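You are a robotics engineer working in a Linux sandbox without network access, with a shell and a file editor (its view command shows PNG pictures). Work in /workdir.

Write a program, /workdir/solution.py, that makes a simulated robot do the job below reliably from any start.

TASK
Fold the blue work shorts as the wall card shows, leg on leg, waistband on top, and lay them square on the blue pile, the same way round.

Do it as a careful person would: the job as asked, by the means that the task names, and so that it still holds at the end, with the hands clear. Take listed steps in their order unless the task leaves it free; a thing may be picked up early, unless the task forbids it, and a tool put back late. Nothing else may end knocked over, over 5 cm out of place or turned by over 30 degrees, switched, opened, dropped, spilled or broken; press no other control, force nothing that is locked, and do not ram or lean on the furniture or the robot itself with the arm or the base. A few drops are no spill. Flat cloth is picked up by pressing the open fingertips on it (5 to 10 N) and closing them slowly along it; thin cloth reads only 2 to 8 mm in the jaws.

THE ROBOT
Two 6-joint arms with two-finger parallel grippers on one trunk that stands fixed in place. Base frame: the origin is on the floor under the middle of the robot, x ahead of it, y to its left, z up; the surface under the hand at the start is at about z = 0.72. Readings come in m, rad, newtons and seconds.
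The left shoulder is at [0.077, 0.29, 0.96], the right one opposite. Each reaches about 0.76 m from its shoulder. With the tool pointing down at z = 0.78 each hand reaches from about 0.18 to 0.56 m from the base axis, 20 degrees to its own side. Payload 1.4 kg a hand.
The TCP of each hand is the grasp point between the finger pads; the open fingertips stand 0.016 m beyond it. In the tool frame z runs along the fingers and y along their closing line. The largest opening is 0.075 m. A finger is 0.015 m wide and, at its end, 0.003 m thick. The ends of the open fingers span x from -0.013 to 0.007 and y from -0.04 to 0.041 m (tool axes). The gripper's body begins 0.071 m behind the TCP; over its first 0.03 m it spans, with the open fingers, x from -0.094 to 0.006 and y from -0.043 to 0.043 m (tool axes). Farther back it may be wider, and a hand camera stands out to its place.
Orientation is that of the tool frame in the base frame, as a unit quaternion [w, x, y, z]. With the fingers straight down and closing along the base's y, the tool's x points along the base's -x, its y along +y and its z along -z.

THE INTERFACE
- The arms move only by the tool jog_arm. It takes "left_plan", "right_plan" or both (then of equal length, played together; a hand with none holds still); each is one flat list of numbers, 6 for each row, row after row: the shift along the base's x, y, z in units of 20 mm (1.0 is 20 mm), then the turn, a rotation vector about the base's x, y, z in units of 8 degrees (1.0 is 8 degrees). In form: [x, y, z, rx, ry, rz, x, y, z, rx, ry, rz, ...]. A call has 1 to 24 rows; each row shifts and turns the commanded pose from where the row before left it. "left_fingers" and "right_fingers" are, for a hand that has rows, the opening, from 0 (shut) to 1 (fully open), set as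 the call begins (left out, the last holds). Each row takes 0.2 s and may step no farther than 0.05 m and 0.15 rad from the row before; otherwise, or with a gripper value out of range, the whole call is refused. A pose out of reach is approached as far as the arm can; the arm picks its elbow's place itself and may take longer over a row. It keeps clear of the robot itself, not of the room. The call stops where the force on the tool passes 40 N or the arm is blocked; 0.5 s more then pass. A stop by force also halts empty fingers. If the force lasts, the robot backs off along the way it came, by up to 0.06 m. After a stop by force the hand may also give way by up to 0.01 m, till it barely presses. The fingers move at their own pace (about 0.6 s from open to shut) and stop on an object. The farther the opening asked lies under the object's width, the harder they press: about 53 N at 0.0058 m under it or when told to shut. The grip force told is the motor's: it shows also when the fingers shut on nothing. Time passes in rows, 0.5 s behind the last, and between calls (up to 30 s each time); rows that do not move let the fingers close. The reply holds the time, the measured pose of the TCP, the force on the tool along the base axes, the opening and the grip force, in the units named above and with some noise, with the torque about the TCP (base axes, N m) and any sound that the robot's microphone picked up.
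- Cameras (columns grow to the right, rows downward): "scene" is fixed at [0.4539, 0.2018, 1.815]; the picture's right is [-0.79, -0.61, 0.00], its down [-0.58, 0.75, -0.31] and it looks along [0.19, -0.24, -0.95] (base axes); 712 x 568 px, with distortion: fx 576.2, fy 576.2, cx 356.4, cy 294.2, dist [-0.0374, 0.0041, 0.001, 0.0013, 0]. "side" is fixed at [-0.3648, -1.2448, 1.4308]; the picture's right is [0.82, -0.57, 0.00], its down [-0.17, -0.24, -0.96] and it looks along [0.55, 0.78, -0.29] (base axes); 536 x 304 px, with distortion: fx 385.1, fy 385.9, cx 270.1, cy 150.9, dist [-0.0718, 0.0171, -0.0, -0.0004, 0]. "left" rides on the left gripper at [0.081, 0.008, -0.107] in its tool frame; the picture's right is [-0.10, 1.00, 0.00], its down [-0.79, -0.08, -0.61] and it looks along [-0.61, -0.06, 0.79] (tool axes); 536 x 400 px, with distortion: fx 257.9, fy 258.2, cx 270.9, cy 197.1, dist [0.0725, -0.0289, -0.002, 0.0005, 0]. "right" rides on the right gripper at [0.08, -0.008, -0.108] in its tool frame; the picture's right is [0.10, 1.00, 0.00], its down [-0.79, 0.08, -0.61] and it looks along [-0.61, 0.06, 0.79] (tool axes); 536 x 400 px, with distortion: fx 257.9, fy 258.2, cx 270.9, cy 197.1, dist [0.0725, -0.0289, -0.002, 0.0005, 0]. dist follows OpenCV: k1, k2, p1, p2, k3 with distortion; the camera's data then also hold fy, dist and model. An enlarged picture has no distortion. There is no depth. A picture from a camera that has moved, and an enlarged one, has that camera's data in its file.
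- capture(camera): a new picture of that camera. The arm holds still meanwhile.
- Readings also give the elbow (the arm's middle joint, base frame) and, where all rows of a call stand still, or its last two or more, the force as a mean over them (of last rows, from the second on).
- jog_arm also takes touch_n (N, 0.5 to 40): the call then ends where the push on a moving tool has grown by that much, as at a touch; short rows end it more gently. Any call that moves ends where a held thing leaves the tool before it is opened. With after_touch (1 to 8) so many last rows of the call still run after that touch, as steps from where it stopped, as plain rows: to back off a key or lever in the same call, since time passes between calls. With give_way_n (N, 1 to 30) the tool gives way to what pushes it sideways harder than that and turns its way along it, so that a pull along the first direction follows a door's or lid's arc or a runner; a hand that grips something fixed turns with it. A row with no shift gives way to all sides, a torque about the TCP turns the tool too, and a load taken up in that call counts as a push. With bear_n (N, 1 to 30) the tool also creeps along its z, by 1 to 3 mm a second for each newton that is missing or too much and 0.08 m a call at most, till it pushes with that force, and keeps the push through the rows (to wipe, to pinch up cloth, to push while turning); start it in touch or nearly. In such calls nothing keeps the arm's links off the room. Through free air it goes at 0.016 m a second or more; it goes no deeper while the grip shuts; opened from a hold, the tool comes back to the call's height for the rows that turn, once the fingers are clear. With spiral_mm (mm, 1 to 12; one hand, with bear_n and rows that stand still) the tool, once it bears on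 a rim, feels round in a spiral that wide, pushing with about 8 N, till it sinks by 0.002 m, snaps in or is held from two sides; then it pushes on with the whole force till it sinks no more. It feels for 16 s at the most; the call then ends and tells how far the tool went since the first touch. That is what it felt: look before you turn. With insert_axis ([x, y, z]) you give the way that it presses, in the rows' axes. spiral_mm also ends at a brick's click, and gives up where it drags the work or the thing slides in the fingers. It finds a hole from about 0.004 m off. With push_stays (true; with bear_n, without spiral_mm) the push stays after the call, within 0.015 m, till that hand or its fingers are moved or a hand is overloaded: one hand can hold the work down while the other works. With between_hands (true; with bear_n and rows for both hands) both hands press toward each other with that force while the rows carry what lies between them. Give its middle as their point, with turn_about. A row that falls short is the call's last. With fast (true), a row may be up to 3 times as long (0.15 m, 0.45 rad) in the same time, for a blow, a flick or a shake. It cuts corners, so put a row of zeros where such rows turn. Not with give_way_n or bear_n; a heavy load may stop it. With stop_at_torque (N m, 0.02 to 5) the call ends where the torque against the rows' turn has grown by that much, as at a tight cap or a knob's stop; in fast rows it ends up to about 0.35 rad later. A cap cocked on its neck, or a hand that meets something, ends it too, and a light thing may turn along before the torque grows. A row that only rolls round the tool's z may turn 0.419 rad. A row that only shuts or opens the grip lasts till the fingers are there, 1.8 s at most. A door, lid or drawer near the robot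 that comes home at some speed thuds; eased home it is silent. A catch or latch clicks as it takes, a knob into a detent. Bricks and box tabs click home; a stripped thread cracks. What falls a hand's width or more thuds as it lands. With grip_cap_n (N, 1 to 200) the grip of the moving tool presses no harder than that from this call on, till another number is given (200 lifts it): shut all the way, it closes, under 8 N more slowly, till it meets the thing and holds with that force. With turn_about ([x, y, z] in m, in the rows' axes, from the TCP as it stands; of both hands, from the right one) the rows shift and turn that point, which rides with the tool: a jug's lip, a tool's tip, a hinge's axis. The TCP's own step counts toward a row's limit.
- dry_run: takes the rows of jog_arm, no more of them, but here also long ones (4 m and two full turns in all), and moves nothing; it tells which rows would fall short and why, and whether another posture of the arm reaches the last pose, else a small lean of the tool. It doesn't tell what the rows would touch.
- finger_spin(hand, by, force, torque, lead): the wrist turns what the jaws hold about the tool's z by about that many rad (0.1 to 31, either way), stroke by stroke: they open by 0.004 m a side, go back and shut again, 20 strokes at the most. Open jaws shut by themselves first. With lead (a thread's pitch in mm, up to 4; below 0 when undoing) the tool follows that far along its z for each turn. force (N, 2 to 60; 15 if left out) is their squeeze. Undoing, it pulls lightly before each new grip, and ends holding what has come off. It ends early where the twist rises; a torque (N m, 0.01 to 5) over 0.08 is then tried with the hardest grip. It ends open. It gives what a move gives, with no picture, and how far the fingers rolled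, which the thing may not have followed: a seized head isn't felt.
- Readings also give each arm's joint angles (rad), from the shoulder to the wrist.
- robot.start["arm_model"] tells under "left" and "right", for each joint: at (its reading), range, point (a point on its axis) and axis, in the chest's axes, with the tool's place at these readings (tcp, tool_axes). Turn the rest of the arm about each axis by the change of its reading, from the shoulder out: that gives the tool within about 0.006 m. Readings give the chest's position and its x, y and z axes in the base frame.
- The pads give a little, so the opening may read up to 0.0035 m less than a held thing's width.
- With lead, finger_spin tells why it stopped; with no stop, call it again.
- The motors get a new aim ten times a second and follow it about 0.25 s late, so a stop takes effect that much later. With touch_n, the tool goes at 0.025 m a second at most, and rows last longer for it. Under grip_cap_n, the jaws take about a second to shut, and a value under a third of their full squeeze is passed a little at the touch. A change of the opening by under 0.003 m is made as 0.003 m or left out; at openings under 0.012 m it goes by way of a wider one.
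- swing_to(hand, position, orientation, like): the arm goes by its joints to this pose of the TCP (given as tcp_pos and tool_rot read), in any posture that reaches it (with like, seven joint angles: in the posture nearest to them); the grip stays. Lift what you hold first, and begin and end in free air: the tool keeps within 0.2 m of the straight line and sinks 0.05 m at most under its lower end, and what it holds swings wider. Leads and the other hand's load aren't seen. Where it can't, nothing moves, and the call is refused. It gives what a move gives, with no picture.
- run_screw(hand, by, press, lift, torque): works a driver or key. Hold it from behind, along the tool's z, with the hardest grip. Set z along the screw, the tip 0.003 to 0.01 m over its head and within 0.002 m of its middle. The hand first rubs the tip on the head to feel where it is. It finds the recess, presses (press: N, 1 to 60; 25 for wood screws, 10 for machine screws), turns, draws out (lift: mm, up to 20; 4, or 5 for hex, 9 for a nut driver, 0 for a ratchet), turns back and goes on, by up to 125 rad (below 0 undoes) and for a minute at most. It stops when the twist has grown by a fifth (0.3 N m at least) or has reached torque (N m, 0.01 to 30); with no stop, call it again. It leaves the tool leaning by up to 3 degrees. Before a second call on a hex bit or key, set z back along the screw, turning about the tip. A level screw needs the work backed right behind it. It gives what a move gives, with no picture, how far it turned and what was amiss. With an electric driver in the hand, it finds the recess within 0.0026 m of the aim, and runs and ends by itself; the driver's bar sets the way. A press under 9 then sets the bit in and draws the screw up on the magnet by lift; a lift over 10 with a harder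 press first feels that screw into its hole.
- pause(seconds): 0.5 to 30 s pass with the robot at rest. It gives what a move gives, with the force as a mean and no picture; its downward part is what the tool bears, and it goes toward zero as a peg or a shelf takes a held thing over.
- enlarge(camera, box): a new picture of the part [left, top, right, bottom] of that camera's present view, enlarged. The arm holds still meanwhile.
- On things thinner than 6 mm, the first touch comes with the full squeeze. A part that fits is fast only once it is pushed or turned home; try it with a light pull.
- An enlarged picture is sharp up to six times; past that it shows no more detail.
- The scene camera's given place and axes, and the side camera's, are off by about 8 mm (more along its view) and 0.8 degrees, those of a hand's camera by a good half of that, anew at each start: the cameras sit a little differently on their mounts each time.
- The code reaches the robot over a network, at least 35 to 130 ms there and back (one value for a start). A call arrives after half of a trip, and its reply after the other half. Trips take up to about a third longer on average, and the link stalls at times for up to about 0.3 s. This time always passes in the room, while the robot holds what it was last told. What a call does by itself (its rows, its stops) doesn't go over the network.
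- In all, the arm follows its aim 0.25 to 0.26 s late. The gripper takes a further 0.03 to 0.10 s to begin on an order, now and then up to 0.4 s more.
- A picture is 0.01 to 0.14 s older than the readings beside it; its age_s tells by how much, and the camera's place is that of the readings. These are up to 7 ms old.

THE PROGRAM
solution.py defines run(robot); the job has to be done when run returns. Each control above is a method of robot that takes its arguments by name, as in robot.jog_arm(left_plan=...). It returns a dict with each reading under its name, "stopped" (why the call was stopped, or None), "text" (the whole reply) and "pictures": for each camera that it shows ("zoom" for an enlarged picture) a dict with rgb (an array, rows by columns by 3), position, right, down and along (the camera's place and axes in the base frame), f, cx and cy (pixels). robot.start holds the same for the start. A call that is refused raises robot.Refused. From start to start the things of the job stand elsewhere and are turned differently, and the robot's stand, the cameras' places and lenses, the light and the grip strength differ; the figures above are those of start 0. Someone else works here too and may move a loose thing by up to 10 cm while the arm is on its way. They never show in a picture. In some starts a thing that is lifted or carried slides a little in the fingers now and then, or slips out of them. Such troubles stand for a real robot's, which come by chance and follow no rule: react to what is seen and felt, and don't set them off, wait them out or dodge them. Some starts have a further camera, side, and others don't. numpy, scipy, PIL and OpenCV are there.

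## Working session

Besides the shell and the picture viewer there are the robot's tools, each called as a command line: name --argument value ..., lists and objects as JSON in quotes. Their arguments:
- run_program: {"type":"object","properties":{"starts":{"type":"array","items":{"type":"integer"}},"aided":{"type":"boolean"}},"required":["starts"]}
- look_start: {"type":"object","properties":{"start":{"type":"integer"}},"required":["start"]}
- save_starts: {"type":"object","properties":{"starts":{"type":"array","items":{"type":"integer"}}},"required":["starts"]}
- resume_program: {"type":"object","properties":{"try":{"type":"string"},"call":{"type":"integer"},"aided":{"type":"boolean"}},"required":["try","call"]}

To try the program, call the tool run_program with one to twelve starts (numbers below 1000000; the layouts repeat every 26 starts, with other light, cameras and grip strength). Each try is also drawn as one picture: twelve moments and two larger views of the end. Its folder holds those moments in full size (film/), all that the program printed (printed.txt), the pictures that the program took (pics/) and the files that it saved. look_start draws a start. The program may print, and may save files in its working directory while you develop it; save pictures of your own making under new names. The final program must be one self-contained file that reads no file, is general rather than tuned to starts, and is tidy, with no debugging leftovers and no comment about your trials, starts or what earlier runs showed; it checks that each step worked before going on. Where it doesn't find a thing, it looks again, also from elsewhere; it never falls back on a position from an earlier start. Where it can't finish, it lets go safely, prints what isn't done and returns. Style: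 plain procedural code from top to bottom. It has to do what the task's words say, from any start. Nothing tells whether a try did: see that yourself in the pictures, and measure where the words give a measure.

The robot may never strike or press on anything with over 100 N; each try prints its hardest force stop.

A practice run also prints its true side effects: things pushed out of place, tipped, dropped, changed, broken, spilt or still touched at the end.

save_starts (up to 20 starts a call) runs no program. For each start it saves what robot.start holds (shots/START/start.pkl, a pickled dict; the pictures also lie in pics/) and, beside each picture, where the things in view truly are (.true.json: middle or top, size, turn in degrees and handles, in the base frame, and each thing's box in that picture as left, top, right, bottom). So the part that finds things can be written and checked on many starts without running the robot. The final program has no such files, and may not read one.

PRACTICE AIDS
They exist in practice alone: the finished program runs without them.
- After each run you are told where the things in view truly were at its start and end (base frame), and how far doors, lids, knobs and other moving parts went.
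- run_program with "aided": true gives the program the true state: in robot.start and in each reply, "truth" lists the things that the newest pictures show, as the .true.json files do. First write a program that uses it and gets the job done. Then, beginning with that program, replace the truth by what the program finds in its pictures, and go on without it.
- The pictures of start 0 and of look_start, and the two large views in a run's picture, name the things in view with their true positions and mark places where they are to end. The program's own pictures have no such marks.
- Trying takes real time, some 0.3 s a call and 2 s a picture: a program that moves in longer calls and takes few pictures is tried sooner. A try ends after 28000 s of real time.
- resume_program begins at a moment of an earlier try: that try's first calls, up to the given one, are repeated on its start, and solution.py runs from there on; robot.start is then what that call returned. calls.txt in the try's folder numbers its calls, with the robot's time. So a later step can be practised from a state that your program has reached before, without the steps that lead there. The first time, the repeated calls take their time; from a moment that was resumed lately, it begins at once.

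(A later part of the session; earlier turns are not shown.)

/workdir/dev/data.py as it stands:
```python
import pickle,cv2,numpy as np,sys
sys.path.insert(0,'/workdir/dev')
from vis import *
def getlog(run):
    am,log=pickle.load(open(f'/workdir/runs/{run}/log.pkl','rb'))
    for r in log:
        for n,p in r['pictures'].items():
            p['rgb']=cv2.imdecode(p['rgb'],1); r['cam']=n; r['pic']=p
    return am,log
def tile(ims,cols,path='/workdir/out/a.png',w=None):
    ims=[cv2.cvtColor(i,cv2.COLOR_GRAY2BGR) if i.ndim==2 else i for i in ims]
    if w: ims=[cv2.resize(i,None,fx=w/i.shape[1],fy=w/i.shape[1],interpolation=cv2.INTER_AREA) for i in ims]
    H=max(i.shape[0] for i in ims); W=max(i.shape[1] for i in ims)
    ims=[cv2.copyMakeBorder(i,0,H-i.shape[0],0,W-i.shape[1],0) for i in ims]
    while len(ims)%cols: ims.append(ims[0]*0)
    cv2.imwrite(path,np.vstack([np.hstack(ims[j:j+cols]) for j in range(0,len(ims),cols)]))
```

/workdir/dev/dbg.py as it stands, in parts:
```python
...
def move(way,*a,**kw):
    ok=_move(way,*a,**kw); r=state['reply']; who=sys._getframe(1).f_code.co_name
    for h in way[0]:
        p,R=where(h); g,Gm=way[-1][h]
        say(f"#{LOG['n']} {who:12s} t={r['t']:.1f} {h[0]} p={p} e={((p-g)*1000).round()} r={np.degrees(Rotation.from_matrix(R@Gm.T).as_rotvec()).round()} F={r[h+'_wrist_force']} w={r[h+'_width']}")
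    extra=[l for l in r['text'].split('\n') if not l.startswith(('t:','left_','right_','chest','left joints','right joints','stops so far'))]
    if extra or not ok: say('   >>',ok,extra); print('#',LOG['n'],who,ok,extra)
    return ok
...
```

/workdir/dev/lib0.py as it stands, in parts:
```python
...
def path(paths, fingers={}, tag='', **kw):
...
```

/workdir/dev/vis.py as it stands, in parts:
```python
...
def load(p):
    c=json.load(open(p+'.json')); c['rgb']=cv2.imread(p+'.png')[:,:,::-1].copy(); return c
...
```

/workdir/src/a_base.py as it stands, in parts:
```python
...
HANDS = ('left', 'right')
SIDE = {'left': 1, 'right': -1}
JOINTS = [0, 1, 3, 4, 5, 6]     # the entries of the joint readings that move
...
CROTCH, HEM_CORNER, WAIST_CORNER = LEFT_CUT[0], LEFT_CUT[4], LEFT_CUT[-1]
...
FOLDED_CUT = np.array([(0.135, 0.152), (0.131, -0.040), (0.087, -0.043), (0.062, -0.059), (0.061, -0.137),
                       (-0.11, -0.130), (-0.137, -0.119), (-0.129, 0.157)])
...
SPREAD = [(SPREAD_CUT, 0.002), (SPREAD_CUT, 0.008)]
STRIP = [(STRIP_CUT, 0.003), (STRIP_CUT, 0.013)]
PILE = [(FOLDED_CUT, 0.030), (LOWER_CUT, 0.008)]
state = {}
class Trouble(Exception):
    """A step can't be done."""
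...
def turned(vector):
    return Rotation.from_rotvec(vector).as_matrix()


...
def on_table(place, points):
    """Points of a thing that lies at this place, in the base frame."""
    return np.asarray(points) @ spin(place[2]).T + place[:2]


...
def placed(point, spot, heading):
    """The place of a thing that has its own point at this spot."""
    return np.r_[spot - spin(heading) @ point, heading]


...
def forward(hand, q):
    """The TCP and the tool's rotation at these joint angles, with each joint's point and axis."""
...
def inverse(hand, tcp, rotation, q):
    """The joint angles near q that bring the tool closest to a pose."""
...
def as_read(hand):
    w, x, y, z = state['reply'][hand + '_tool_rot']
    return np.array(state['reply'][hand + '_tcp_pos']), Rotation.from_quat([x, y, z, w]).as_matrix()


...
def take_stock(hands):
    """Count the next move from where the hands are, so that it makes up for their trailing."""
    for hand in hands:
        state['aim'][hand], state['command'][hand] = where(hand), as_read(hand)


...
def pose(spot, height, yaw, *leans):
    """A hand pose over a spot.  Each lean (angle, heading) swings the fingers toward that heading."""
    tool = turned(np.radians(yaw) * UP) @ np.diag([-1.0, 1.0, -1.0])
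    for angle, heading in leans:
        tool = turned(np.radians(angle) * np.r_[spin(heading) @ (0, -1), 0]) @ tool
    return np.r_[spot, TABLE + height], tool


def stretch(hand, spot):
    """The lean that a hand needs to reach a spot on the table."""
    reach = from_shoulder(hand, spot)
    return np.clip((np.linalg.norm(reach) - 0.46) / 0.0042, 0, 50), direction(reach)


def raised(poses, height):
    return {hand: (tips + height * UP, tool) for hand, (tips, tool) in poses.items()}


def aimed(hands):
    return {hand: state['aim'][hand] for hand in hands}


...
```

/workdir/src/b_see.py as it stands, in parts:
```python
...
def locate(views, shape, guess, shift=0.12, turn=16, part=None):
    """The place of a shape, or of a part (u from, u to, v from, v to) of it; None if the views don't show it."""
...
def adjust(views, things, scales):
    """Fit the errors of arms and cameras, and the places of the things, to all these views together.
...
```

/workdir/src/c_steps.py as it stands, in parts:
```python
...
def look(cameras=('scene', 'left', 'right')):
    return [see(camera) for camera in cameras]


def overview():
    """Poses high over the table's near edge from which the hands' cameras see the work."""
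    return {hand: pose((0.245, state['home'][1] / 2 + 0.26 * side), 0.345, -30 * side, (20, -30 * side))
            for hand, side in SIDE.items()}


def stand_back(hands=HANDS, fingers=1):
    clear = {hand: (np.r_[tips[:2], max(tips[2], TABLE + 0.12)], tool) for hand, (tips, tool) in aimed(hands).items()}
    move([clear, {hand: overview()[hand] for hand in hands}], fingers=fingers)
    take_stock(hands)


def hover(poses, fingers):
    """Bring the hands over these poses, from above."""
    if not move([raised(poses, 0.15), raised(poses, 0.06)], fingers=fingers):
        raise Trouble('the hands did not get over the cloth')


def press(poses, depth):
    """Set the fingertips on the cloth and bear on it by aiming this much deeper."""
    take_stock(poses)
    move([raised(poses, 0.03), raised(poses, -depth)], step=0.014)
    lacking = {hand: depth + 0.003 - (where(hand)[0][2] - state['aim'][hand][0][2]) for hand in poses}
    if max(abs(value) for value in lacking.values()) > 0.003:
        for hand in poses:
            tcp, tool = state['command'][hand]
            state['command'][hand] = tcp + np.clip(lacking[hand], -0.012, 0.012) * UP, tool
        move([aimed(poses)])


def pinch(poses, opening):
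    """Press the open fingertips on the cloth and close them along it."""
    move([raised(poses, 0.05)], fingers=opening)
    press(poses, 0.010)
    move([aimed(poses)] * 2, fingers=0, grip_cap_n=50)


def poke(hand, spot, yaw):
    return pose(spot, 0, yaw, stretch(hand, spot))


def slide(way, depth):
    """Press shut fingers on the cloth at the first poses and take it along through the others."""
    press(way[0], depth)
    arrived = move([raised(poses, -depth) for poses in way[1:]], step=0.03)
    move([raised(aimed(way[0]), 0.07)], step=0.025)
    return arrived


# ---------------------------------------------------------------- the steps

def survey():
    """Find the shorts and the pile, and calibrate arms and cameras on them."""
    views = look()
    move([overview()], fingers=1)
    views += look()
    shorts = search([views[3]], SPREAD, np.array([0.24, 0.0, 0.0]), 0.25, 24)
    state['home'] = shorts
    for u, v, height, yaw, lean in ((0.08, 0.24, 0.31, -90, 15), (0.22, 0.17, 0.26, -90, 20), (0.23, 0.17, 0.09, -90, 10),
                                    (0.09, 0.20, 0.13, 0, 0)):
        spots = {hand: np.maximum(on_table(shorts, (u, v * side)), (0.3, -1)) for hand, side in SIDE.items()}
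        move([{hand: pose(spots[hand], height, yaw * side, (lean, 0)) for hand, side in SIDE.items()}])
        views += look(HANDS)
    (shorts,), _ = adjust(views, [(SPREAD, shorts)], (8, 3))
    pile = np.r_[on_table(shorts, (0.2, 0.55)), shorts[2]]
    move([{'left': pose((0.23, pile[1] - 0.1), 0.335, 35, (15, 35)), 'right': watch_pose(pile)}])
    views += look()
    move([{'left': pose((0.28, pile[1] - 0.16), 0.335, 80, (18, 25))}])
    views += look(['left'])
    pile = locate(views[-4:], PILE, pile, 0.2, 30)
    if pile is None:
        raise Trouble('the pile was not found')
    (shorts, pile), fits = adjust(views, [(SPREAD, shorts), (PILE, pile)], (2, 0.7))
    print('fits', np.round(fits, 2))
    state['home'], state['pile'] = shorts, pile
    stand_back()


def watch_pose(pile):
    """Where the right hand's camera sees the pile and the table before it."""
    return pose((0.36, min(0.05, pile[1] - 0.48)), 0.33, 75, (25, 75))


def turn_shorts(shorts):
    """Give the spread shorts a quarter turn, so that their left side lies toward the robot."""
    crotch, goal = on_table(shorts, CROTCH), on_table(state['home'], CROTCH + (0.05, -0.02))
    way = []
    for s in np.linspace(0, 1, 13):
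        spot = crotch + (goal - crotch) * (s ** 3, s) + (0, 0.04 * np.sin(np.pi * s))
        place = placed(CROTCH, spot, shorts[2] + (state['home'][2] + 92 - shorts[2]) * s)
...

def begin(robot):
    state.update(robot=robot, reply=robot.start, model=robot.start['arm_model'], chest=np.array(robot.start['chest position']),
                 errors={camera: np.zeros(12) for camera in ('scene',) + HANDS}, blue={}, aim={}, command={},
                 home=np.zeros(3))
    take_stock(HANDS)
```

run_program --starts '[0,5,15,19]' --aided true

```text
start 0: the program ran to its end; ended at 35 s after 27 calls; force stops 0; side effects: none; picture: runs/018_start0/film.png
truly, at the start (base frame, m): blue work shorts middle [0.415, -0.03, 0.723], its own corners (two of the hem, then the upper outer ends) [[0.185, 0.293, 0.727], [0.169, -0.341, 0.727], [0.651, -0.234, 0.727], [0.661, 0.158, 0.731]], the middle of its top edge [0.657, -0.036, 0.722], 100% lying open
truly, at the end (base frame, m): blue work shorts middle [0.415, -0.03, 0.723], its own corners (two of the hem, then the upper outer ends) [[0.185, 0.293, 0.727], [0.169, -0.341, 0.727], [0.651, -0.234, 0.727], [0.661, 0.158, 0.731]], the middle of its top edge [0.657, -0.036, 0.722], 100% lying open; folded blue work shorts middle [0.408, 0.53, 0.744], turned -83.0 degrees; folded blue work shorts middle [0.39, 0.53, 0.728], turned -86.0 degrees
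fits [0.63 0.98 1.   0.68 0.9  1.   0.94 0.96 0.98 1.   0.99 0.93 0.95 0.99 0.61 0.82 0.65 1.  ]
shorts err [-1.961 -1.177  0.247] pile err in frame [-1.049  1.627 -0.482]
# 27 hover False ['left hand out of reach, approached as far as the arm can: row 10 (row 10: the arm would meet the other arm; short by 0.03 m and 0.035 rad)', 'right hand out of reach, approached as far as the arm can: row 10 (row 10: the arm would meet the other arm; short by 0.032 m and 0.087 rad)', 'stopped in row 10 (left hand): the arm was blocked (arm near the other arm); the commanded pose is now the measured one']
Traceback (most recent call last):
  File "solution.py", line 595, in run
    else: _run(robot)
          ~~~~^^^^^^^
  File "solution.py", line 515, in run
    turn_shorts(state['home'])
    ~~~~~~~~~~~^^^^^^^^^^^^^^^
  File "solution.py", line 507, in turn_shorts
    hover(way[0], 0)
    ~~~~~^^^^^^^^^^^
  File "solution.py", line 430, in hover
    raise Trouble('the hands did not get over the cloth')
<run_path>.Trouble: the hands did not get over the cloth

start 5: the program ran to its end; ended at 40 s after 27 calls; force stops 0; side effects: none; picture: runs/018_start5/film.png
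truly, at the start (base frame, m): blue work shorts middle [0.548, 0.026, 0.723], its own corners (two of the hem, then the upper outer ends) [[0.315, 0.346, 0.727], [0.306, -0.288, 0.727], [0.787, -0.176, 0.727], [0.792, 0.217, 0.731]], the middle of its top edge [0.79, 0.022, 0.722], 100% lying open
truly, at the end (base frame, m): blue work shorts middle [0.548, 0.026, 0.723], its own corners (two of the hem, then the upper outer ends) [[0.315, 0.346, 0.727], [0.306, -0.288, 0.727], [0.787, -0.176, 0.727], [0.792, 0.217, 0.731]], the middle of its top edge [0.79, 0.022, 0.722], 100% lying open; folded blue work shorts middle [0.485, 0.569, 0.744], turned -93.0 degrees
truly, parts that move: door lever turns from 0 (shut) to 40 (open) degrees: -0 at the start, -0 to -0 on the way, -0 at the end
fits [0.71 0.98 0.36 0.7  0.95 0.69 0.97 0.87 0.96 0.8  1.   0.61 0.88 0.85 0.72 0.85 0.88 0.97]
shorts err [-6.835 -0.337  0.382] pile err in frame [-0.969  4.507 -0.267]
# 27 hover False ['left hand out of reach, approached as far as the arm can: row 11 (row 11: the arm would meet the other arm; short by 0.016 m and 0.017 rad)', 'right hand out of reach, approached as far as the arm can: row 11 (row 11: the arm would meet the other arm; short by 0.009 m and 0.017 rad)']
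Traceback (most recent call last):
  File "solution.py", line 595, in run
    else: _run(robot)
          ~~~~^^^^^^^
  File "solution.py", line 515, in run
    turn_shorts(state['home'])
    ~~~~~~~~~~~^^^^^^^^^^^^^^^
  File "solution.py", line 507, in turn_shorts
    hover(way[0], 0)
    ~~~~~^^^^^^^^^^^
  File "solution.py", line 430, in hover
    raise Trouble('the hands did not get over the cloth')
<run_path>.Trouble: the hands did not get over the cloth

start 15: the program ran to its end; ended at 50 s after 35 calls; force stops 0; side effects: none; picture: runs/018_start15/film.png
truly, at the start (base frame, m): blue work shorts middle [0.507, -0.14, 0.723], its own corners (two of the hem, then the upper outer ends) [[0.258, 0.168, 0.726], [0.28, -0.465, 0.726], [0.755, -0.33, 0.727], [0.741, 0.062, 0.731]], the middle of its top edge [0.749, -0.132, 0.722], 100% lying open; folded blue work shorts middle [0.392, 0.414, 0.744], turned -89.0 degrees; folded blue work shorts middle [0.372, 0.411, 0.728], turned -92.0 degrees
truly, at the end (base frame, m): blue work shorts middle [0.474, -0.173, 0.725], its own corners (two of the hem, then the upper outer ends) [[0.242, -0.35, 0.722], [0.577, -0.505, 0.706], [0.723, -0.037, 0.726], [0.36, 0.118, 0.729]], the middle of its top edge [0.545, 0.053, 0.722], 82% lying open; folded blue work shorts middle [0.392, 0.414, 0.744], turned -89.0 degrees; folded blue work shorts middle [0.372, 0.411, 0.728], turned -92.0 degrees
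truly, parts that move: door lever turns from 0 (shut) to 40 (open) degrees: -0 at the start, -0 to -0 on the way, -0 at the end
# 11 survey True ['left hand out of reach, approached as far as the arm can: row 4 (row 4: joint 4 at its end (1 is at the shoulder); short by 0.017 m and 0.0 rad)']
# 20 survey True ['left hand out of reach, approached as far as the arm can: row 11 (row 11: joint 4 at its end (1 is at the shoulder); short by 0.025 m and 0.052 rad)']
fits [0.63 1.   0.95 0.68 0.97 0.97 1.   0.96 0.93 0.88 0.99 0.95 0.99 0.98 0.63 0.97 0.85 0.98]
# 26 stand_back True ['right hand out of reach, approached as far as the arm can: row 17 (row 17: joint 4 at its end (1 is at the shoulder); short by 0.016 m and 0.035 rad)']
shorts err [-1.373 -0.018  0.15 ] pile err in frame [-1.752  3.12   0.05 ]

start 19: the program ran to its end; ended at 35 s after 27 calls; force stops 0; side effects: none; picture: runs/018_start19/film.png
truly, at the start (base frame, m): blue work shorts middle [0.434, 0.077, 0.723], its own corners (two of the hem, then the upper outer ends) [[0.202, 0.398, 0.726], [0.191, -0.236, 0.726], [0.672, -0.126, 0.727], [0.679, 0.267, 0.731]], the middle of its top edge [0.676, 0.073, 0.722], 100% lying open; folded blue work shorts middle [0.406, 0.598, 0.744], turned -85.0 degrees; folded blue work shorts middle [0.387, 0.597, 0.728], turned -87.0 degrees
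truly, at the end (base frame, m): blue work shorts middle [0.434, 0.077, 0.723], its own corners (two of the hem, then the upper outer ends) [[0.202, 0.398, 0.726], [0.191, -0.236, 0.726], [0.672, -0.126, 0.727], [0.679, 0.267, 0.731]], the middle of its top edge [0.676, 0.073, 0.722], 100% lying open; folded blue work shorts middle [0.406, 0.598, 0.744], turned -85.0 degrees; folded blue work shorts middle [0.387, 0.597, 0.728], turned -87.0 degrees
truly, parts that move: door lever turns from 0 (shut) to 40 (open) degrees: -0 at the start, -0 to -0 on the way, -0 at the end
fits [0.7  0.98 1.   0.74 0.72 0.97 0.95 0.94 0.92 0.96 0.95 0.9  0.96 0.98 0.71 0.83 0.74 1.  ]
# 26 stand_back True ['left hand out of reach, approached as far as the arm can: row 16 (row 16: joint 4 at its end (1 is at the shoulder); short by 0.005 m and 0.052 rad)']
shorts err [ 1.869 -0.505  0.014] pile err in frame [1.035 0.299 0.371]
# 27 hover False ['left hand out of reach, approached as far as the arm can: row 9 (row 9: the arm would meet the other arm; short by 0.011 m and 0.017 rad)', 'right hand out of reach, approached as far as the arm can: row 9 (row 9: the arm would meet the other arm; short by 0.013 m and 0.035 rad)', 'stopped in row 10 (left hand): the arm was blocked (arm near the other arm); the commanded pose is now the measured one']
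Traceback (most recent call last):
  File "solution.py", line 595, in run
    else: _run(robot)
          ~~~~^^^^^^^
  File "solution.py", line 515, in run
    turn_shorts(state['home'])
    ~~~~~~~~~~~^^^^^^^^^^^^^^^
  File "solution.py", line 507, in turn_shorts
    hover(way[0], 0)
    ~~~~~^^^^^^^^^^^
  File "solution.py", line 430, in hover
    raise Trouble('the hands did not get over the cloth')
<run_path>.Trouble: the hands did not get over the cloth
```

```bash
cd /workdir; cat runs/018_start15/log.txt | cut -c1-220; python3 dev/view.py 018_start15 slr last3 3 0.1 0.9 -0.6 0.6 0.002
```

```text
#4 survey       t=2.3 l p=[0.245 0.259 1.063] e=[-0. -1. -2.] r=[0. 0. 0.] F=[0.7, -0.9, 1.9] w=0.0749
#4 survey       t=2.3 r p=[ 0.247 -0.259  1.065] e=[2. 1. 0.] r=[-0. -0. -0.] F=[1.6, 0.7, 1.1] w=0.0749
#8 survey       t=5.5 l p=[0.352 0.089 1.029] e=[-0.  3. -1.] r=[-0. -0.  1.] F=[-4.5, 3.6, -4.6] w=0.0749
#8 survey       t=5.5 r p=[ 0.366 -0.391  1.031] e=[-2.  3.  1.] r=[ 0.  0. -0.] F=[-2.5, 0.7, -2.4] w=0.0749
#11 survey       t=7.2 l p=[0.479 0.024 0.985] e=[-15.   4.   5.] r=[-1.  0. -0.] F=[-4.3, 4.2, -1.3] w=0.0749
#11 survey       t=7.2 r p=[ 0.506 -0.321  0.982] e=[ 0. -2.  2.] r=[0. 0. 0.] F=[-6.3, -1.0, -2.7] w=0.0749
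   >> True ['left hand out of reach, approached as far as the arm can: row 4 (row 4: joint 4 at its end (1 is at the shoulder); short by 0.017 m and 0.0 rad)']
#14 survey       t=9.1 l p=[0.486 0.028 0.82 ] e=[-18.   7.  10.] r=[0. 0. 0.] F=[1.8, -2.0, 0.5] w=0.0749
#14 survey       t=9.1 r p=[ 0.515 -0.321  0.814] e=[-1. -2.  4.] r=[-0. -0.  0.] F=[-2.6, 0.4, 1.0] w=0.0749
#17 survey       t=12.5 l p=[0.348 0.053 0.854] e=[-15.   7.   4.] r=[-0.  0. -1.] F=[5.0, -3.3, 0.5] w=0.0749
#17 survey       t=12.5 r p=[ 0.378 -0.354  0.849] e=[ 1.  0. -1.] r=[-0. -0.  0.] F=[5.2, -1.0, -0.6] w=0.0749
#20 survey       t=20.5 l p=[0.227 0.294 1.043] e=[ -3. -14. -12.] r=[-0.  1. -2.] F=[-2.0, -1.2, -3.0] w=0.0749
#20 survey       t=20.5 r p=[ 0.362 -0.076  1.05 ] e=[ 2. -3.  0.] r=[-0. -0. -1.] F=[-5.2, -2.7, -4.1] w=0.0749
   >> True ['left hand out of reach, approached as far as the arm can: row 11 (row 11: joint 4 at its end (1 is at the shoulder); short by 0.025 m and 0.052 rad)']
#24 survey       t=22.9 l p=[0.274 0.237 1.045] e=[ -6. -10. -10.] r=[-0. -0. -3.] F=[1.5, 1.0, 2.8] w=0.0749
#25 locate survey ['s', 'l', 'r', 'l'] guess [0.45  0.407 2.157] -> [0.392 0.417 2.109] agree 0.86 differ 0.00 doubt [0.045 0.046 0.276] n 351
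#26 stand_back   t=34.6 l p=[0.24  0.176 1.053] e=[ -5. -10. -12.] r=[ 0.  1. -2.] F=[-0.2, 0.7, -2.2] w=0.0749
#26 stand_back   t=34.6 r p=[ 0.254 -0.321  1.063] e=[ 9. 14. -2.] r=[-0. -1.  2.] F=[1.1, 0.9, 2.1] w=0.0749
   >> True ['right hand out of reach, approached as far as the arm can: row 17 (row 17: joint 4 at its end (1 is at the shoulder); short by 0.016 m and 0.035 rad)']
survey [ 0.268 -0.149  2.033] [0.387 0.417 1.201]
    scene [ 0.  -0.  -0.   0.  -0.  -0.  -0.4  0.1 -0.3] [ 1.3  2.9 -2.3]
    left [ 0.3  0.4 -0.8  0.9  0.1 -2.1 -0.1  0.2  0.2] [  1.9   6.8 -11.4]
    right [ 0.7 -0.1  0.2 -0.5  1.8  2.8 -0.9 -0.2 -0.1] [ 2.2  4.5 -2.4]
shorts err [-1.373 -0.018  0.15 ] pile err in frame [-1.752  3.12   0.05 ]
#27 hover        t=37.8 l p=[0.63  0.032 0.785] e=[-2. -2.  5.] r=[ 0. -0. -0.] F=[1.3, -1.0, 0.2] w=0.0
#27 hover        t=37.8 r p=[ 0.312 -0.028  0.783] e=[-2. -0.  3.] r=[ 0.  0. -0.] F=[0.5, 0.0, 1.5] w=0.0
#28 press        t=39.6 l p=[0.641 0.03  0.727] e=[ 9. -4. 17.] r=[-1. -2. -0.] F=[-5.0, 2.2, 5.2] w=0.0
#28 press        t=39.6 r p=[ 0.315 -0.025  0.722] e=[ 1.  2. 12.] r=[ 0. -0.  0.] F=[-2.6, -3.1, 7.1] w=0.0
#29 press        t=40.4 l p=[0.641 0.03  0.728] e=[ 9. -4. 18.] r=[-1. -2. -0.] F=[-2.9, 0.7, 4.2] w=0.0
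#29 press        t=40.4 r p=[ 0.315 -0.025  0.721] e=[ 1.  2. 11.] r=[ 0. -0.  0.] F=[-1.9, -1.7, 8.9] w=0.0
#30 slide        t=45.8 l p=[0.342 0.007 0.722] e=[17. -1. 12.] r=[-1. -3. -0.] F=[0.5, 1.8, 4.0] w=0.0
#30 slide        t=45.8 r p=[ 0.446 -0.298  0.72 ] e=[-12.   9.  10.] r=[0. 2. 1.] F=[-5.8, 3.9, 8.9] w=0.0
#31 slide        t=47.2 l p=[0.328 0.014 0.778] e=[ 3.  6. -2.] r=[ 1. -0. -0.] F=[-1.1, 1.9, -1.6] w=0.0
#31 slide        t=47.2 r p=[ 0.453 -0.304  0.77 ] e=[ -4.   3. -10.] r=[0. 0. 0.] F=[0.5, 0.2, -1.8] w=0.0
#32 stand_back   t=50.1 l p=[0.249 0.188 1.065] e=[4. 3. 0.] r=[ 0.  0. -0.] F=[1.9, -2.9, 1.7] w=0.0749
#32 stand_back   t=50.1 r p=[ 0.249 -0.335  1.056] e=[ 4. -0. -9.] r=[-1.  0.  1.] F=[0.2, 1.6, -2.8] w=0.0749
#35 TRUTH run [[0.241, -0.35, 0.722], [0.577, -0.504, 0.706], [0.721, -0.036, 0.726], [0.358, 0.118, 0.729]] top 0.758 centre [ 0.473 -0.172] open 0.82
```

View /workdir/runs/018_start15/film.png

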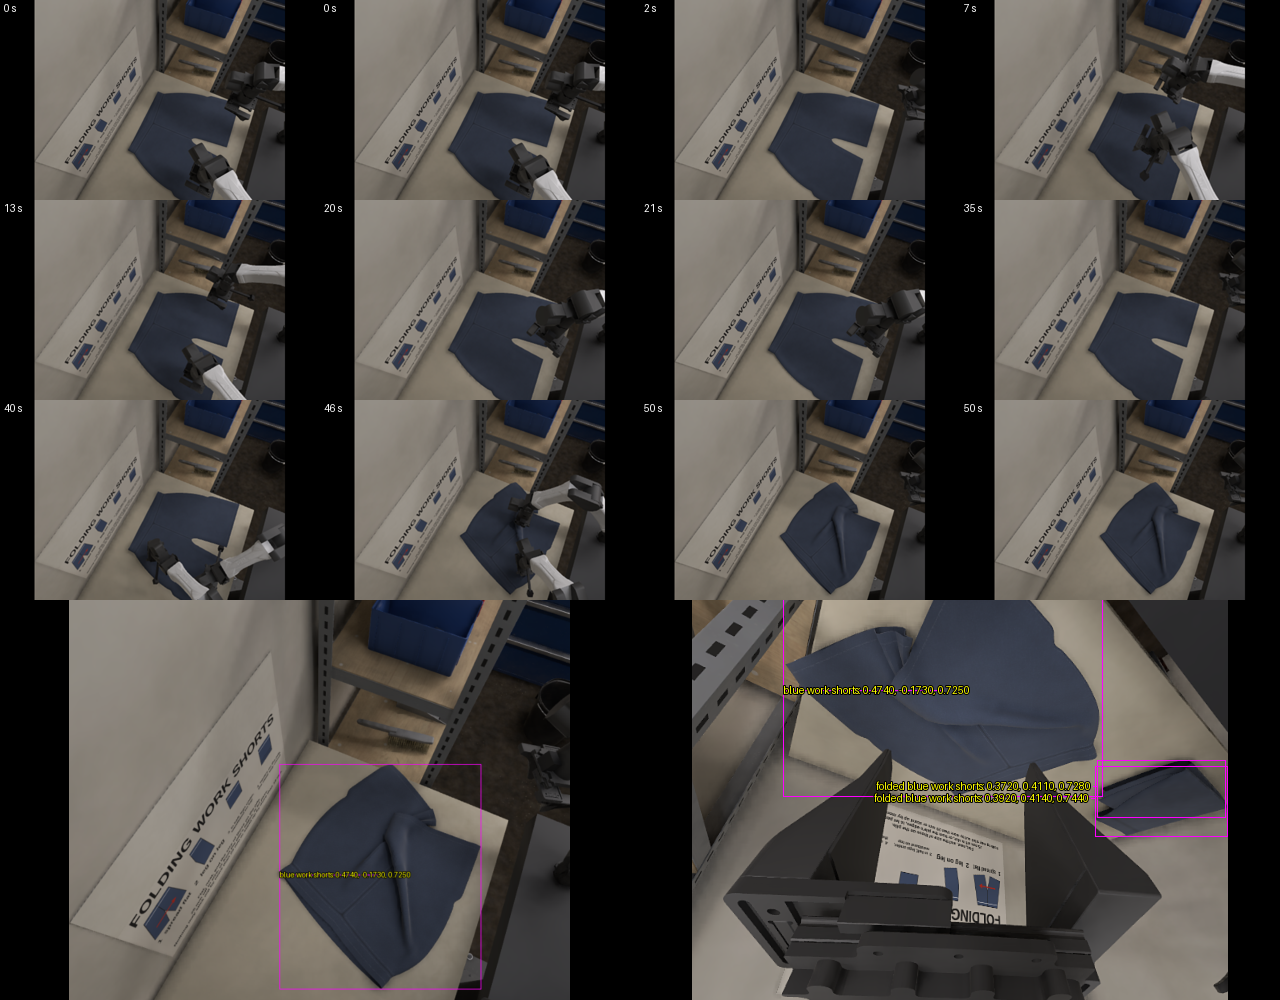

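```bash
cd /workdir; cat > dev/fake.py <<'E'
"offline kinematic stand-in: reach and clearances"
import sys,glob,pickle; sys.path.insert(0,'/workdir/dev')
exec(''.join(open(f).read() for f in sorted(glob.glob('/workdir/src/*.py'))))
np.set_printoptions(precision=3,suppress=True,linewidth=200)
ST=pickle.load(open('/workdir/shots/8/start.pkl','rb'))
def cloud(h,q):
    p,R,pts,ax=forward(h,q); out=[]
    def seg(a,b,r,n=5): out.extend(np.r_[a+(b-a)*t,r] for t in np.linspace(0,1,n))
    seg(pts[1],pts[2],.035); seg(pts[2],pts[3],.035,7); seg(pts[3],pts[4],.035,3); seg(pts[4],pts[5],.03,2)
    T=lambda x,y,z: p+R@[x,y,z]
    seg(pts[5],T(-.044,0,-.09),.03,3)
    for y in(-.025,.025): seg(T(-.076,y,-.088),T(-.012,y,-.088),.018,3)
    seg(T(-.02,0,-.11),T(.08,0,-.107),.008,4); seg(T(.085,0,-.11),T(.085,0,-.11),.016,1)
    seg(T(0,0,.01),T(-.025,0,-.06),.006,3)
    return np.array(out)
class Fake:
    def __init__(s,hem,c):
        s.start=dict(ST); s.hem,s.c=hem,c; s.q={h:np.array(ST[h+'_joint angles'])[JOINTS] for h in HANDS}; s.cmd={}; s.t=0; s.worst={}
    def jog_arm(s,**kw):
        hs=[h for h in HANDS if h+'_plan' in kw]; n=len(kw[hs[0]+'_plan'])//6; w={}
        for k in range(n):
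            for h in hs:
                p,R=s.cmd.get(h) or as_read(h); r=np.array(kw[h+'_plan'][6*k:6*k+6]); p,R=p+0.02*r[:3],turned(np.radians(8*r[3:]))@R; s.cmd[h]=p,R
                for i in range(2): s.q[h]=inverse(h,p,R,s.q[h])
                a,b=forward(h,s.q[h])[:2]; e=np.linalg.norm(a-p)+0.2*Rotation.from_matrix(b@R.T).magnitude()
                lo,hi=np.array(state['model'][h]['range'])[JOINTS].T; hi=hi.copy(); hi[2]=2.9
                m=np.minimum(s.q[h]-lo,hi-s.q[h])
                def note(key,v,lim):
                    if v<lim and v<w.get(key,(9,))[0]: w[key]=(round(v,3),k)
                note(h[0]+'.reach',-e,-0.003); note(h[0]+'.J%d'%(m.argmin()+1),m.min(),0.06)
                C=cloud(h,s.q[h]); G=C[5:]
                d=np.linalg.norm(np.maximum(np.c_[G[:,0]-.165,np.abs(G[:,1])-.41,G[:,2]-.89],0),axis=1)-G[:,3]; note(h[0]+'.plat',d.min(),0.015)
                note(h[0]+'.table',(C[:-3,2]-C[:-3,3]-.72).min(),0.012)
                note(h[0]+'.far',(s.hem+.575-C[:,0]-C[:,3]).min(),0.02)
                note(h[0]+'.lwall',(s.c+.735-C[:,1]-C[:,3]).min(),0.02)
                d=np.linalg.norm(np.maximum(np.c_[s.hem+.24-C[:,0],C[:,1]-(s.c-.33)],0),axis=1)-C[:,3]; note(h[0]+'.shelf',d.min(),0.02)
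            A,B=cloud('left',s.q['left']),cloud('right',s.q['right'])
            note('arms',(np.linalg.norm(A[:,None,:3]-B[:,:3],axis=2)-A[:,None,3]-B[:,3]).min(),0.06)
        s.t+=n*0.2+0.5
        f=sys._getframe(2); names=[]
        while f and len(names)<2: names.append(f'{f.f_code.co_name}:{f.f_lineno}'); f=f.f_back
        if w: print('   ',*names,f'n={n}',{k:(float(a),b) for k,(a,b) in w.items()})
        r=dict(stopped=None)
        for h in HANDS:
            p,R=forward(h,s.q[h])[:2]; p=p.copy(); p[2]+=max(0,.723-(p+.016*R[:,2])[2]); qq=np.zeros(7); qq[JOINTS]=s.q[h]; x,y,z,ww=Rotation.from_matrix(R).as_quat()
            r.update({h+'_tcp_pos':p,h+'_tool_rot':[ww,x,y,z],h+'_joint angles':qq,h+'_width':0.006})
        return r
CASES=[(0.177,-0.025,0.21,0.555,7),(0.18,0.085,0.2,0.52,6),(0.18,-0.15,0.14,0.5,-10),(0.311,0.085,0.27,0.56,4),(0.311,-0.15,0.2,0.57,8)]
def setup(case):
    hem,c,pu,pv,pa=case; print('case',case); f=Fake(hem,c); begin(f); state['home']=np.array([hem,c,0.]); state['pile']=np.array([hem+pu,c+pv,pa]); return f
def see(camera): return {'camera':camera}
E
cat > dev/k1.py <<'E'
exec(open('/workdir/dev/fake.py').read())
for case in [(0.177,-0.025,0.21,0.555,7),(0.311,0.028,.2,.55,0),(0.269,-0.149,.14,.56,0),(0.197,0.08,.2,.52,0)]:
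    f=setup(case)
    search=lambda *a,**k: state['home']; locate=lambda v,sh,g,*a,**k: g; adjust=lambda v,t,s: ([p for _,p in t],[])
    survey(); turn_shorts(state['home'])
E
python3 dev/k1.py
```

```text
case (0.177, -0.025, 0.21, 0.555, 7)
    survey:469 <module>:5 n=6 {'r.J4': (0.044, 5)}
    survey:476 <module>:5 n=9 {'r.J4': (0.057, 0)}
    survey:480 <module>:5 n=11 {'r.J4': (0.038, 10)}
fits []
    stand_back:423 survey:490 n=17 {'r.J4': (0.038, 0)}
    hover:429 turn_shorts:507 n=12 {'arms': (-0.008, 9)}
    press:436 slide:458 n=6 {'arms': (0.03, 0)}
    slide:459 turn_shorts:508 n=24 {'r.plat': (-0.014, 7), 'arms': (0.058, 0)}
    stand_back:423 turn_shorts:509 n=11 {'r.J4': (0.044, 10)}
case (0.311, 0.028, 0.2, 0.55, 0)
    survey:469 <module>:5 n=5 {'l.J4': (0.043, 4)}
    survey:480 <module>:5 n=11 {'r.J4': (0.013, 10)}
fits []
    stand_back:423 survey:490 n=17 {'r.J4': (0.013, 0), 'l.J4': (0.043, 16)}
    hover:429 turn_shorts:507 n=13 {'arms': (0.0, 10)}
    press:436 slide:458 n=6 {'arms': (0.034, 0)}
    stand_back:423 turn_shorts:509 n=11 {'l.J4': (0.043, 10)}
case (0.269, -0.149, 0.14, 0.56, 0)
    survey:469 <module>:5 n=6 {'r.reach': (-0.007, 5), 'r.J4': (0.0, 5)}
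    survey:476 <module>:5 n=9 {'r.J4': (0.007, 0)}
    survey:476 <module>:5 n=4 {'l.reach': (-0.017, 3), 'l.J4': (0.0, 3)}
    survey:480 <module>:5 n=11 {'l.J4': (0.0, 10), 'l.reach': (-0.012, 10)}
    survey:482 <module>:5 n=7 {'l.reach': (-0.008, 0), 'l.J4': (0.0, 0)}
fits []
    stand_back:423 survey:490 n=17 {'l.J4': (0.05, 0), 'r.J4': (0.0, 16), 'r.reach': (-0.007, 16)}
    hover:429 turn_shorts:507 n=13 {'arms': (0.027, 10)}
    press:436 slide:458 n=6 {'arms': (0.044, 0)}
    stand_back:423 turn_shorts:509 n=11 {'r.reach': (-0.007, 10), 'r.J4': (0.0, 10)}
case (0.197, 0.08, 0.2, 0.52, 0)
    survey:469 <module>:5 n=5 {'l.J4': (0.019, 4)}
    survey:476 <module>:5 n=9 {'l.J4': (0.032, 0)}
    survey:480 <module>:5 n=11 {'r.J4': (0.014, 10)}
fits []
    stand_back:423 survey:490 n=17 {'r.J4': (0.014, 0), 'l.J4': (0.017, 16)}
    hover:429 turn_shorts:507 n=13 {'arms': (-0.025, 10)}
    press:436 slide:458 n=6 {'arms': (0.025, 0)}
    slide:459 turn_shorts:508 n=24 {'arms': (0.048, 0), 'r.plat': (0.004, 5)}
    stand_back:423 turn_shorts:509 n=11 {'l.J4': (0.018, 10)}
```

```bash
cd /workdir; python3 - <<'E'
s=open('src/c_steps.py').read()
head=s[:s.index('# ---------------------------------------------------------------- the steps')]
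head=head.replace('''    return {hand: pose((0.245, state['home'][1] / 2 + 0.26 * side), 0.345, -30 * side, (20, -30 * side))
''','''    return {hand: pose((0.255, 0.26 * side), 0.33, -30 * side, (20, -25 * side))
''')
head=head.replace('''def press(poses, depth):''','''def approach(places, find, poses_at, fingers):
    """Hover over a thing and look again, until it is seen to lie where the hands are.  Gives its places."""
    for _ in range(4):
        hover(poses_at(places), fingers)
        seen = find(look(), places)
        if any(place is None for place in seen):
            stand_back()
            seen = find(look(), places)
            if any(place is None for place in seen):
                raise Trouble('the shorts are not to be seen as they should lie')
        elif all(np.linalg.norm(poses_at(seen)[hand][0] - old[0]) < 0.025 for hand, old in poses_at(places).items()):
            return seen
        places = seen
    raise Trouble('the shorts do not lie still')


def press(poses, depth):''')
head=head.replace("if not move([raised(poses, 0.15), raised(poses, 0.06)], fingers=fingers):","if not move([raised(poses, 0.14), raised(poses, 0.07)], fingers=fingers):")
steps='''# ---------------------------------------------------------------- the steps

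RIGHT_HALF = (-0.1, 0.6, -0.4, -0.01)
INNER_LEG = (-0.1, 0.175, 0.0, 0.22)
CORNERS = {'left': (0.37, 0.6, 0.07, 0.4), 'right': (-0.1, 0.16, 0.2, 0.4)}
GRIPS = {'left': np.array([0.451, 0.2035]), 'right': np.array([0.035, 0.3215])}
LANDINGS = {'left': np.array([0.451, -0.187]), 'right': np.array([0.035, -0.312])}
RIDGE = np.array([0.203, -0.140])
HITCH = np.array([-0.128, 0.120])
TOW_LINE, TOW_LENGTH = 140, 0.24
PACKET = [(FOLDED_CUT, 0.005), (FOLDED_CUT, 0.018)]


def survey():
    """Find the shorts and the pile, and calibrate arms and cameras on them."""
    views = look(HANDS)
    move([overview()], fingers=1)
    views += look()
    shorts = search([views[2]], SPREAD, np.array([0.24, 0.0, 0.0]), 0.25, 24)
    for u, v, height, yaw, lean in ((0.08, 0.24, 0.29, -90, 18), (0.2, 0.18, 0.24, -90, 25), (0.22, 0.18, 0.09, -90, 15),
                                    (0.09, 0.20, 0.13, 0, 0)):
        spots = {hand: np.clip(on_table(shorts, (u, v * side)), (0.3, -0.34), (0.47, 0.34)) for hand, side in SIDE.items()}
        move([{hand: pose(spots[hand], height, yaw * side, (lean, 0)) for hand, side in SIDE.items()}])
        views += look(HANDS)
    (shorts,), _ = adjust(views, [(SPREAD, shorts)], (8, 3))
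    pile = np.r_[on_table(shorts, (0.2, 0.55)), shorts[2]]
    move([{'left': pose((0.26, pile[1] - 0.1), 0.31, 35, (18, 30)), 'right': watch_pose(pile)}])
    views += look()
    move([{'left': pose((0.29, pile[1] - 0.15), 0.31, 80, (20, 25))}])
    views += look(['left'])
    pile = locate(views[-4:], PILE, pile, 0.2, 30)
    if pile is None:
        raise Trouble('the pile was not found')
    (shorts, pile), fits = adjust(views, [(SPREAD, shorts), (PILE, pile)], (2, 0.7))
    state['home'], state['pile'] = shorts, pile
    stand_back()


def watch_pose(pile):
    """Where the right hand's camera sees the pile and the table before it."""
    return pose((0.38, min(0.08, pile[1] - 0.48)), 0.31, 75, (28, 65))


def turn_shorts(shorts):
    """Give the spread shorts a quarter turn, so that their left side lies toward the robot."""
    home = state['home']
    goal = on_table(home, CROTCH)
    goal += np.clip((0.5, -0.04) - goal, (0.04, -0.09), (0.07, 0.02))
    grips = {'left': (0.37, 0.18), 'right': (0.07, -np.clip(0.66 - goal[0], 0.11, 0.2))}

    def poses_at(places, s=0):
        crotch = on_table(places[0], CROTCH)
        spot = crotch + (goal - crotch) * s ** 3 + (0, 0.035 * np.sin(np.pi * s))
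        place = placed(CROTCH, spot, places[0][2] + (home[2] + 94 - places[0][2]) * s)
        return {hand: poke(hand, on_table(place, grips[hand]), yaw) for hand, yaw in (('left', -45), ('right', 55))}

    places = approach([shorts], lambda views, old: [locate(views, SPREAD, old[0])], poses_at, 0)
    slide([poses_at(places, s) for s in np.linspace(0, 1, 13)], 0.010)
    stand_back()
    return placed(CROTCH, goal, home[2] + 88)


def bring_leg(body):
    """Draw the left leg, which lags in the turn, into line, and push its corner in to where a hand can pinch it."""
    nearest = max(0.235, state['home'][0] + 0.01)
    views = look()
    body = locate(views, SPREAD, body, part=RIGHT_HALF)
    if body is None:
        raise Trouble('the turned shorts were not found')
    crotch = on_table(body, CROTCH)
    leg = locate(views, SPREAD, placed(CROTCH, crotch, body[2] - 25), 0.04, 34, INNER_LEG)
    if leg is None:
        raise Trouble('the left leg was not found')
    if leg[2] < body[2] - 6:
        grip = next(((0.04, v) for v in np.arange(0.22, 0.08, -0.01) if on_table(leg, (0.04, v))[0] > nearest + 0.01), (0.04, 0.08))
        root = on_table(leg, CROTCH)
        way = [{'left': poke('left', on_table(body, (0.41, 0.08)), -45),
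                'right': poke('right', on_table(placed(CROTCH, root + (crotch - root) * s, leg[2] + (body[2] + 3 - leg[2]) * s), grip), 88)}
               for s in np.linspace(0, 1, 6)]
        hover(way[0], 0)
        slide(way, 0.010)
        stand_back()
        views = look()
    corner = locate(views, SPREAD, body, 0.05, 14, INNER_LEG)
    if corner is None:
        corner = body
    for _ in range(3):
        push = nearest - on_table(corner, HEM_CORNER)[0]
        if push < 0.005:
            break
        grip = next(((0.05, v) for v in np.arange(0.27, 0.1, -0.01) if on_table(corner, (0.05, v))[0] > nearest - 0.015), (0.05, 0.1))
        spot = on_table(corner, grip)
        way = [{'right': pose(spot + shift, 0, 88, (6, 180))} for shift in ((0, 0), (push + 0.025, 0.1 * push))]
        hover(way[0], 0)
        slide(way, 0.010)
        stand_back()
        views = look()
        corner = locate(views, SPREAD, placed(grip, spot + (push + 0.01, 0), corner[2] + 8), 0.06, 24, CORNERS['right'])
        if corner is None:
            raise Trouble('the corner of the left leg was not found')
    return body, corner


def fold_leg_on_leg(body, corner):
    """Take the left side by waistband and hem, draw the shorts near, and lay the left half on the right."""
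    def find(views, places):
        return [locate(views, SPREAD, place, 0.06, 14, CORNERS[hand]) for hand, place in zip(HANDS, places)]

    def poses_at(places):
        return {'left': pose(on_table(places[0], GRIPS['left']), 0, places[0][2] - 180),
                'right': pose(on_table(places[1], GRIPS['right']), 0, np.clip(places[1][2], 75, 100))}

    places = approach([body, corner], find, poses_at, 0.6)
    pinch(poses_at(places), 0.6)
    waist = state['aim']['left'][0][:2]
    span = np.linalg.norm(GRIPS['left'] - GRIPS['right'])
    back = max(0.225, state['home'][0] - 0.06)

    def held(x_left, z_left, lean_left, x_right, z_right, lean_right, sideways):
        y = waist[1] - np.sqrt(span ** 2 - (z_left - z_right) ** 2 - (x_left - x_right) ** 2)
        return {'left': pose((x_left, waist[1]), z_left, -90, (lean_left, 0)),
                'right': pose((x_right, y), z_right, 90, (sideways, 90), (lean_right, 0))}

    x = state['aim']['right'][0][0]
    move([held(waist[0] + 0.01, 0.03, -10, x + 0.015, 0.04, -10, 0), held(waist[0], 0.10, -20, x + 0.01, 0.18, -20, 10),
          held(back + 0.03, 0.16, -10, back + 0.01, 0.27, 5, 20), held(back + 0.02, 0.22, 0, back - 0.01, 0.36, 25, 25)], step=0.03)
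    guess = placed(CROTCH, np.array([back + 0.1, waist[1] - 0.26]), 96)
    lower = locate(look(), SPREAD, guess, part=(-0.1, 0.6, -0.4, -0.08))
    if lower is None:
        raise Trouble('the right half was not found')

    def over(places, share, z_left, z_right, lean_left, lean_right, sideways):
        spots = {hand: on_table(place, LANDINGS[hand] * (1, share)) for hand, place in zip(HANDS, places)}
        return {'left': pose(spots['left'], z_left, places[0][2] - 180, (lean_left, 0)),
                'right': pose(spots['right'], z_right, places[1][2], (sideways, 90), (lean_right, 0))}

    places = [lower, lower]
    far = max(10, stretch('right', on_table(lower, LANDINGS['right']))[0] - 15)
    move([over(places, 0, 0.17, 0.29, -10, 10, 20), over(places, 0.5, 0.11, 0.18, -20, 10, 10),
          over(places, 0.85, 0.05, 0.065, -25, far, 3)], step=0.03)
    views = look()
    for k, hand in enumerate(HANDS):
        u_from, u_to, v_from, v_to = CORNERS[hand]
        seen = locate(views, SPREAD, lower, 0.03, 6, (u_from, u_to, -v_to, -v_from))
        places[k] = lower if seen is None else seen
    take_stock(HANDS)
    move([over(places, 1, 0.016, 0.016, -25, far, 0)], step=0.015)
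    move([{hand: (tips + (0.005, 0, 0), tool) for hand, (tips, tool) in aimed(HANDS).items()}], fingers=0.25)
    move([{hand: (tips + (0.015, 0, 0.05), tool) for hand, (tips, tool) in aimed(HANDS).items()}], step=0.015)
    stand_back()
    strip = locate(look(), STRIP, lower, 0.05, 10)
    if strip is None:
        raise Trouble('the legs do not lie on each other')
    return strip


def run(robot):
    begin(robot)
    survey()
    body = turn_shorts(state['home'])
    body, corner = bring_leg(body)
    strip = fold_leg_on_leg(body, corner)


'''
open('src/c_steps.py','w').write(head+steps+s[s.index('def begin'):])
E
cat > dev/k1.py <<'E'
exec(open('/workdir/dev/fake.py').read())
for case in CASES:
    f=setup(case)
    search=lambda *a,**k: state['home']; locate=lambda v,sh,g,*a,**k: g; adjust=lambda v,t,s: ([p for _,p in t],[])
    survey(); b=turn_shorts(state['home']); b,c=bring_leg(b); fold_leg_on_leg(b,c)
E
python3 dev/k1.py
```

```text
case (0.177, -0.025, 0.21, 0.555, 7)
    slide:475 turn_shorts:537 n=24 {'l.plat': (0.003, 23)}
    slide:476 turn_shorts:537 n=3 {'l.plat': (0.003, 1)}
    fold_leg_on_leg:618 <module>:5 n=18 {'l.J4': (0.0, 17), 'l.reach': (-0.018, 17)}
    fold_leg_on_leg:626 <module>:5 n=5 {'l.reach': (-0.109, 3), 'l.J4': (0.0, 0)}
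    fold_leg_on_leg:627 <module>:5 n=1 {'l.reach': (-0.065, 0), 'l.J4': (0.0, 0)}
    fold_leg_on_leg:628 <module>:5 n=4 {'l.reach': (-0.092, 3), 'l.J4': (0.0, 0), 'r.reach': (-0.019, 3)}
    stand_back:423 fold_leg_on_leg:629 n=13 {'l.reach': (-0.181, 3), 'l.J4': (0.0, 0), 'r.reach': (-0.027, 1)}
case (0.18, 0.085, 0.2, 0.52, 6)
    slide:475 turn_shorts:537 n=24 {'l.plat': (0.006, 23)}
    slide:476 turn_shorts:537 n=3 {'l.plat': (0.006, 1)}
    stand_back:423 turn_shorts:538 n=13 {'r.shelf': (-0.002, 4)}
    fold_leg_on_leg:618 <module>:5 n=18 {'r.shelf': (-0.016, 8), 'l.J4': (0.0, 17)}
    fold_leg_on_leg:626 <module>:5 n=5 {'l.reach': (-0.093, 4), 'l.J4': (0.0, 0), 'r.shelf': (0.019, 0)}
    fold_leg_on_leg:627 <module>:5 n=1 {'l.reach': (-0.096, 0), 'l.J4': (0.0, 0), 'r.reach': (-0.005, 0)}
    fold_leg_on_leg:628 <module>:5 n=4 {'l.reach': (-0.086, 3), 'l.J4': (0.0, 0), 'r.reach': (-0.022, 3)}
    stand_back:423 fold_leg_on_leg:629 n=13 {'l.reach': (-0.187, 2), 'l.J4': (0.0, 0), 'r.reach': (-0.03, 1), 'r.shelf': (-0.016, 5)}
case (0.18, -0.15, 0.14, 0.5, -10)
    slide:475 turn_shorts:537 n=24 {'l.plat': (0.005, 23)}
    slide:476 turn_shorts:537 n=3 {'l.plat': (0.006, 1)}
    fold_leg_on_leg:604 <module>:5 n=15 {'r.J4': (0.0, 13), 'r.reach': (-0.022, 14)}
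    fold_leg_on_leg:618 <module>:5 n=18 {'r.J4': (0.03, 0), 'l.J4': (0.0, 15), 'l.reach': (-0.114, 17)}
    fold_leg_on_leg:626 <module>:5 n=5 {'l.reach': (-0.124, 4), 'l.J4': (0.0, 0)}
    fold_leg_on_leg:627 <module>:5 n=1 {'l.reach': (-0.12, 0), 'l.J4': (0.0, 0)}
    fold_leg_on_leg:628 <module>:5 n=4 {'l.reach': (-0.15, 3), 'l.J4': (0.0, 0), 'r.reach': (-0.009, 3)}
    stand_back:423 fold_leg_on_leg:629 n=13 {'l.reach': (-0.302, 3), 'l.J4': (0.0, 0), 'r.reach': (-0.02, 1)}
case (0.311, 0.085, 0.27, 0.56, 4)
    fold_leg_on_leg:618 <module>:5 n=18 {'r.shelf': (0.004, 14), 'l.J4': (0.0, 15), 'l.reach': (-0.12, 17)}
    fold_leg_on_leg:626 <module>:5 n=5 {'l.reach': (-0.146, 2), 'l.J4': (0.0, 0), 'r.shelf': (0.019, 0)}
    fold_leg_on_leg:627 <module>:5 n=1 {'l.reach': (-0.133, 0), 'l.J4': (0.0, 0), 'r.reach': (-0.007, 0)}
    fold_leg_on_leg:628 <module>:5 n=4 {'l.reach': (-0.163, 3), 'l.J4': (0.0, 0), 'r.reach': (-0.024, 3), 'r.shelf': (0.02, 3)}
    stand_back:423 fold_leg_on_leg:629 n=14 {'l.reach': (-0.321, 3), 'l.J4': (0.0, 0), 'r.reach': (-0.031, 1), 'r.shelf': (0.003, 3)}
case (0.311, -0.15, 0.2, 0.57, 8)
    press:452 slide:474 n=6 {'l.table': (-0.006, 5)}
    slide:475 turn_shorts:537 n=24 {'l.table': (0.004, 0)}
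    fold_leg_on_leg:604 <module>:5 n=16 {'r.J4': (0.023, 15)}
    fold_leg_on_leg:618 <module>:5 n=18 {'l.J4': (0.0, 12), 'l.reach': (-0.103, 15)}
    fold_leg_on_leg:626 <module>:5 n=5 {'l.reach': (-0.13, 4), 'l.J4': (0.043, 0)}
    fold_leg_on_leg:627 <module>:5 n=1 {'l.reach': (-0.129, 0)}
    fold_leg_on_leg:628 <module>:5 n=4 {'l.reach': (-0.156, 3), 'r.reach': (-0.009, 3)}
    stand_back:423 fold_leg_on_leg:629 n=13 {'l.reach': (-0.256, 5), 'r.reach': (-0.018, 1), 'l.J4': (0.0, 4)}
```

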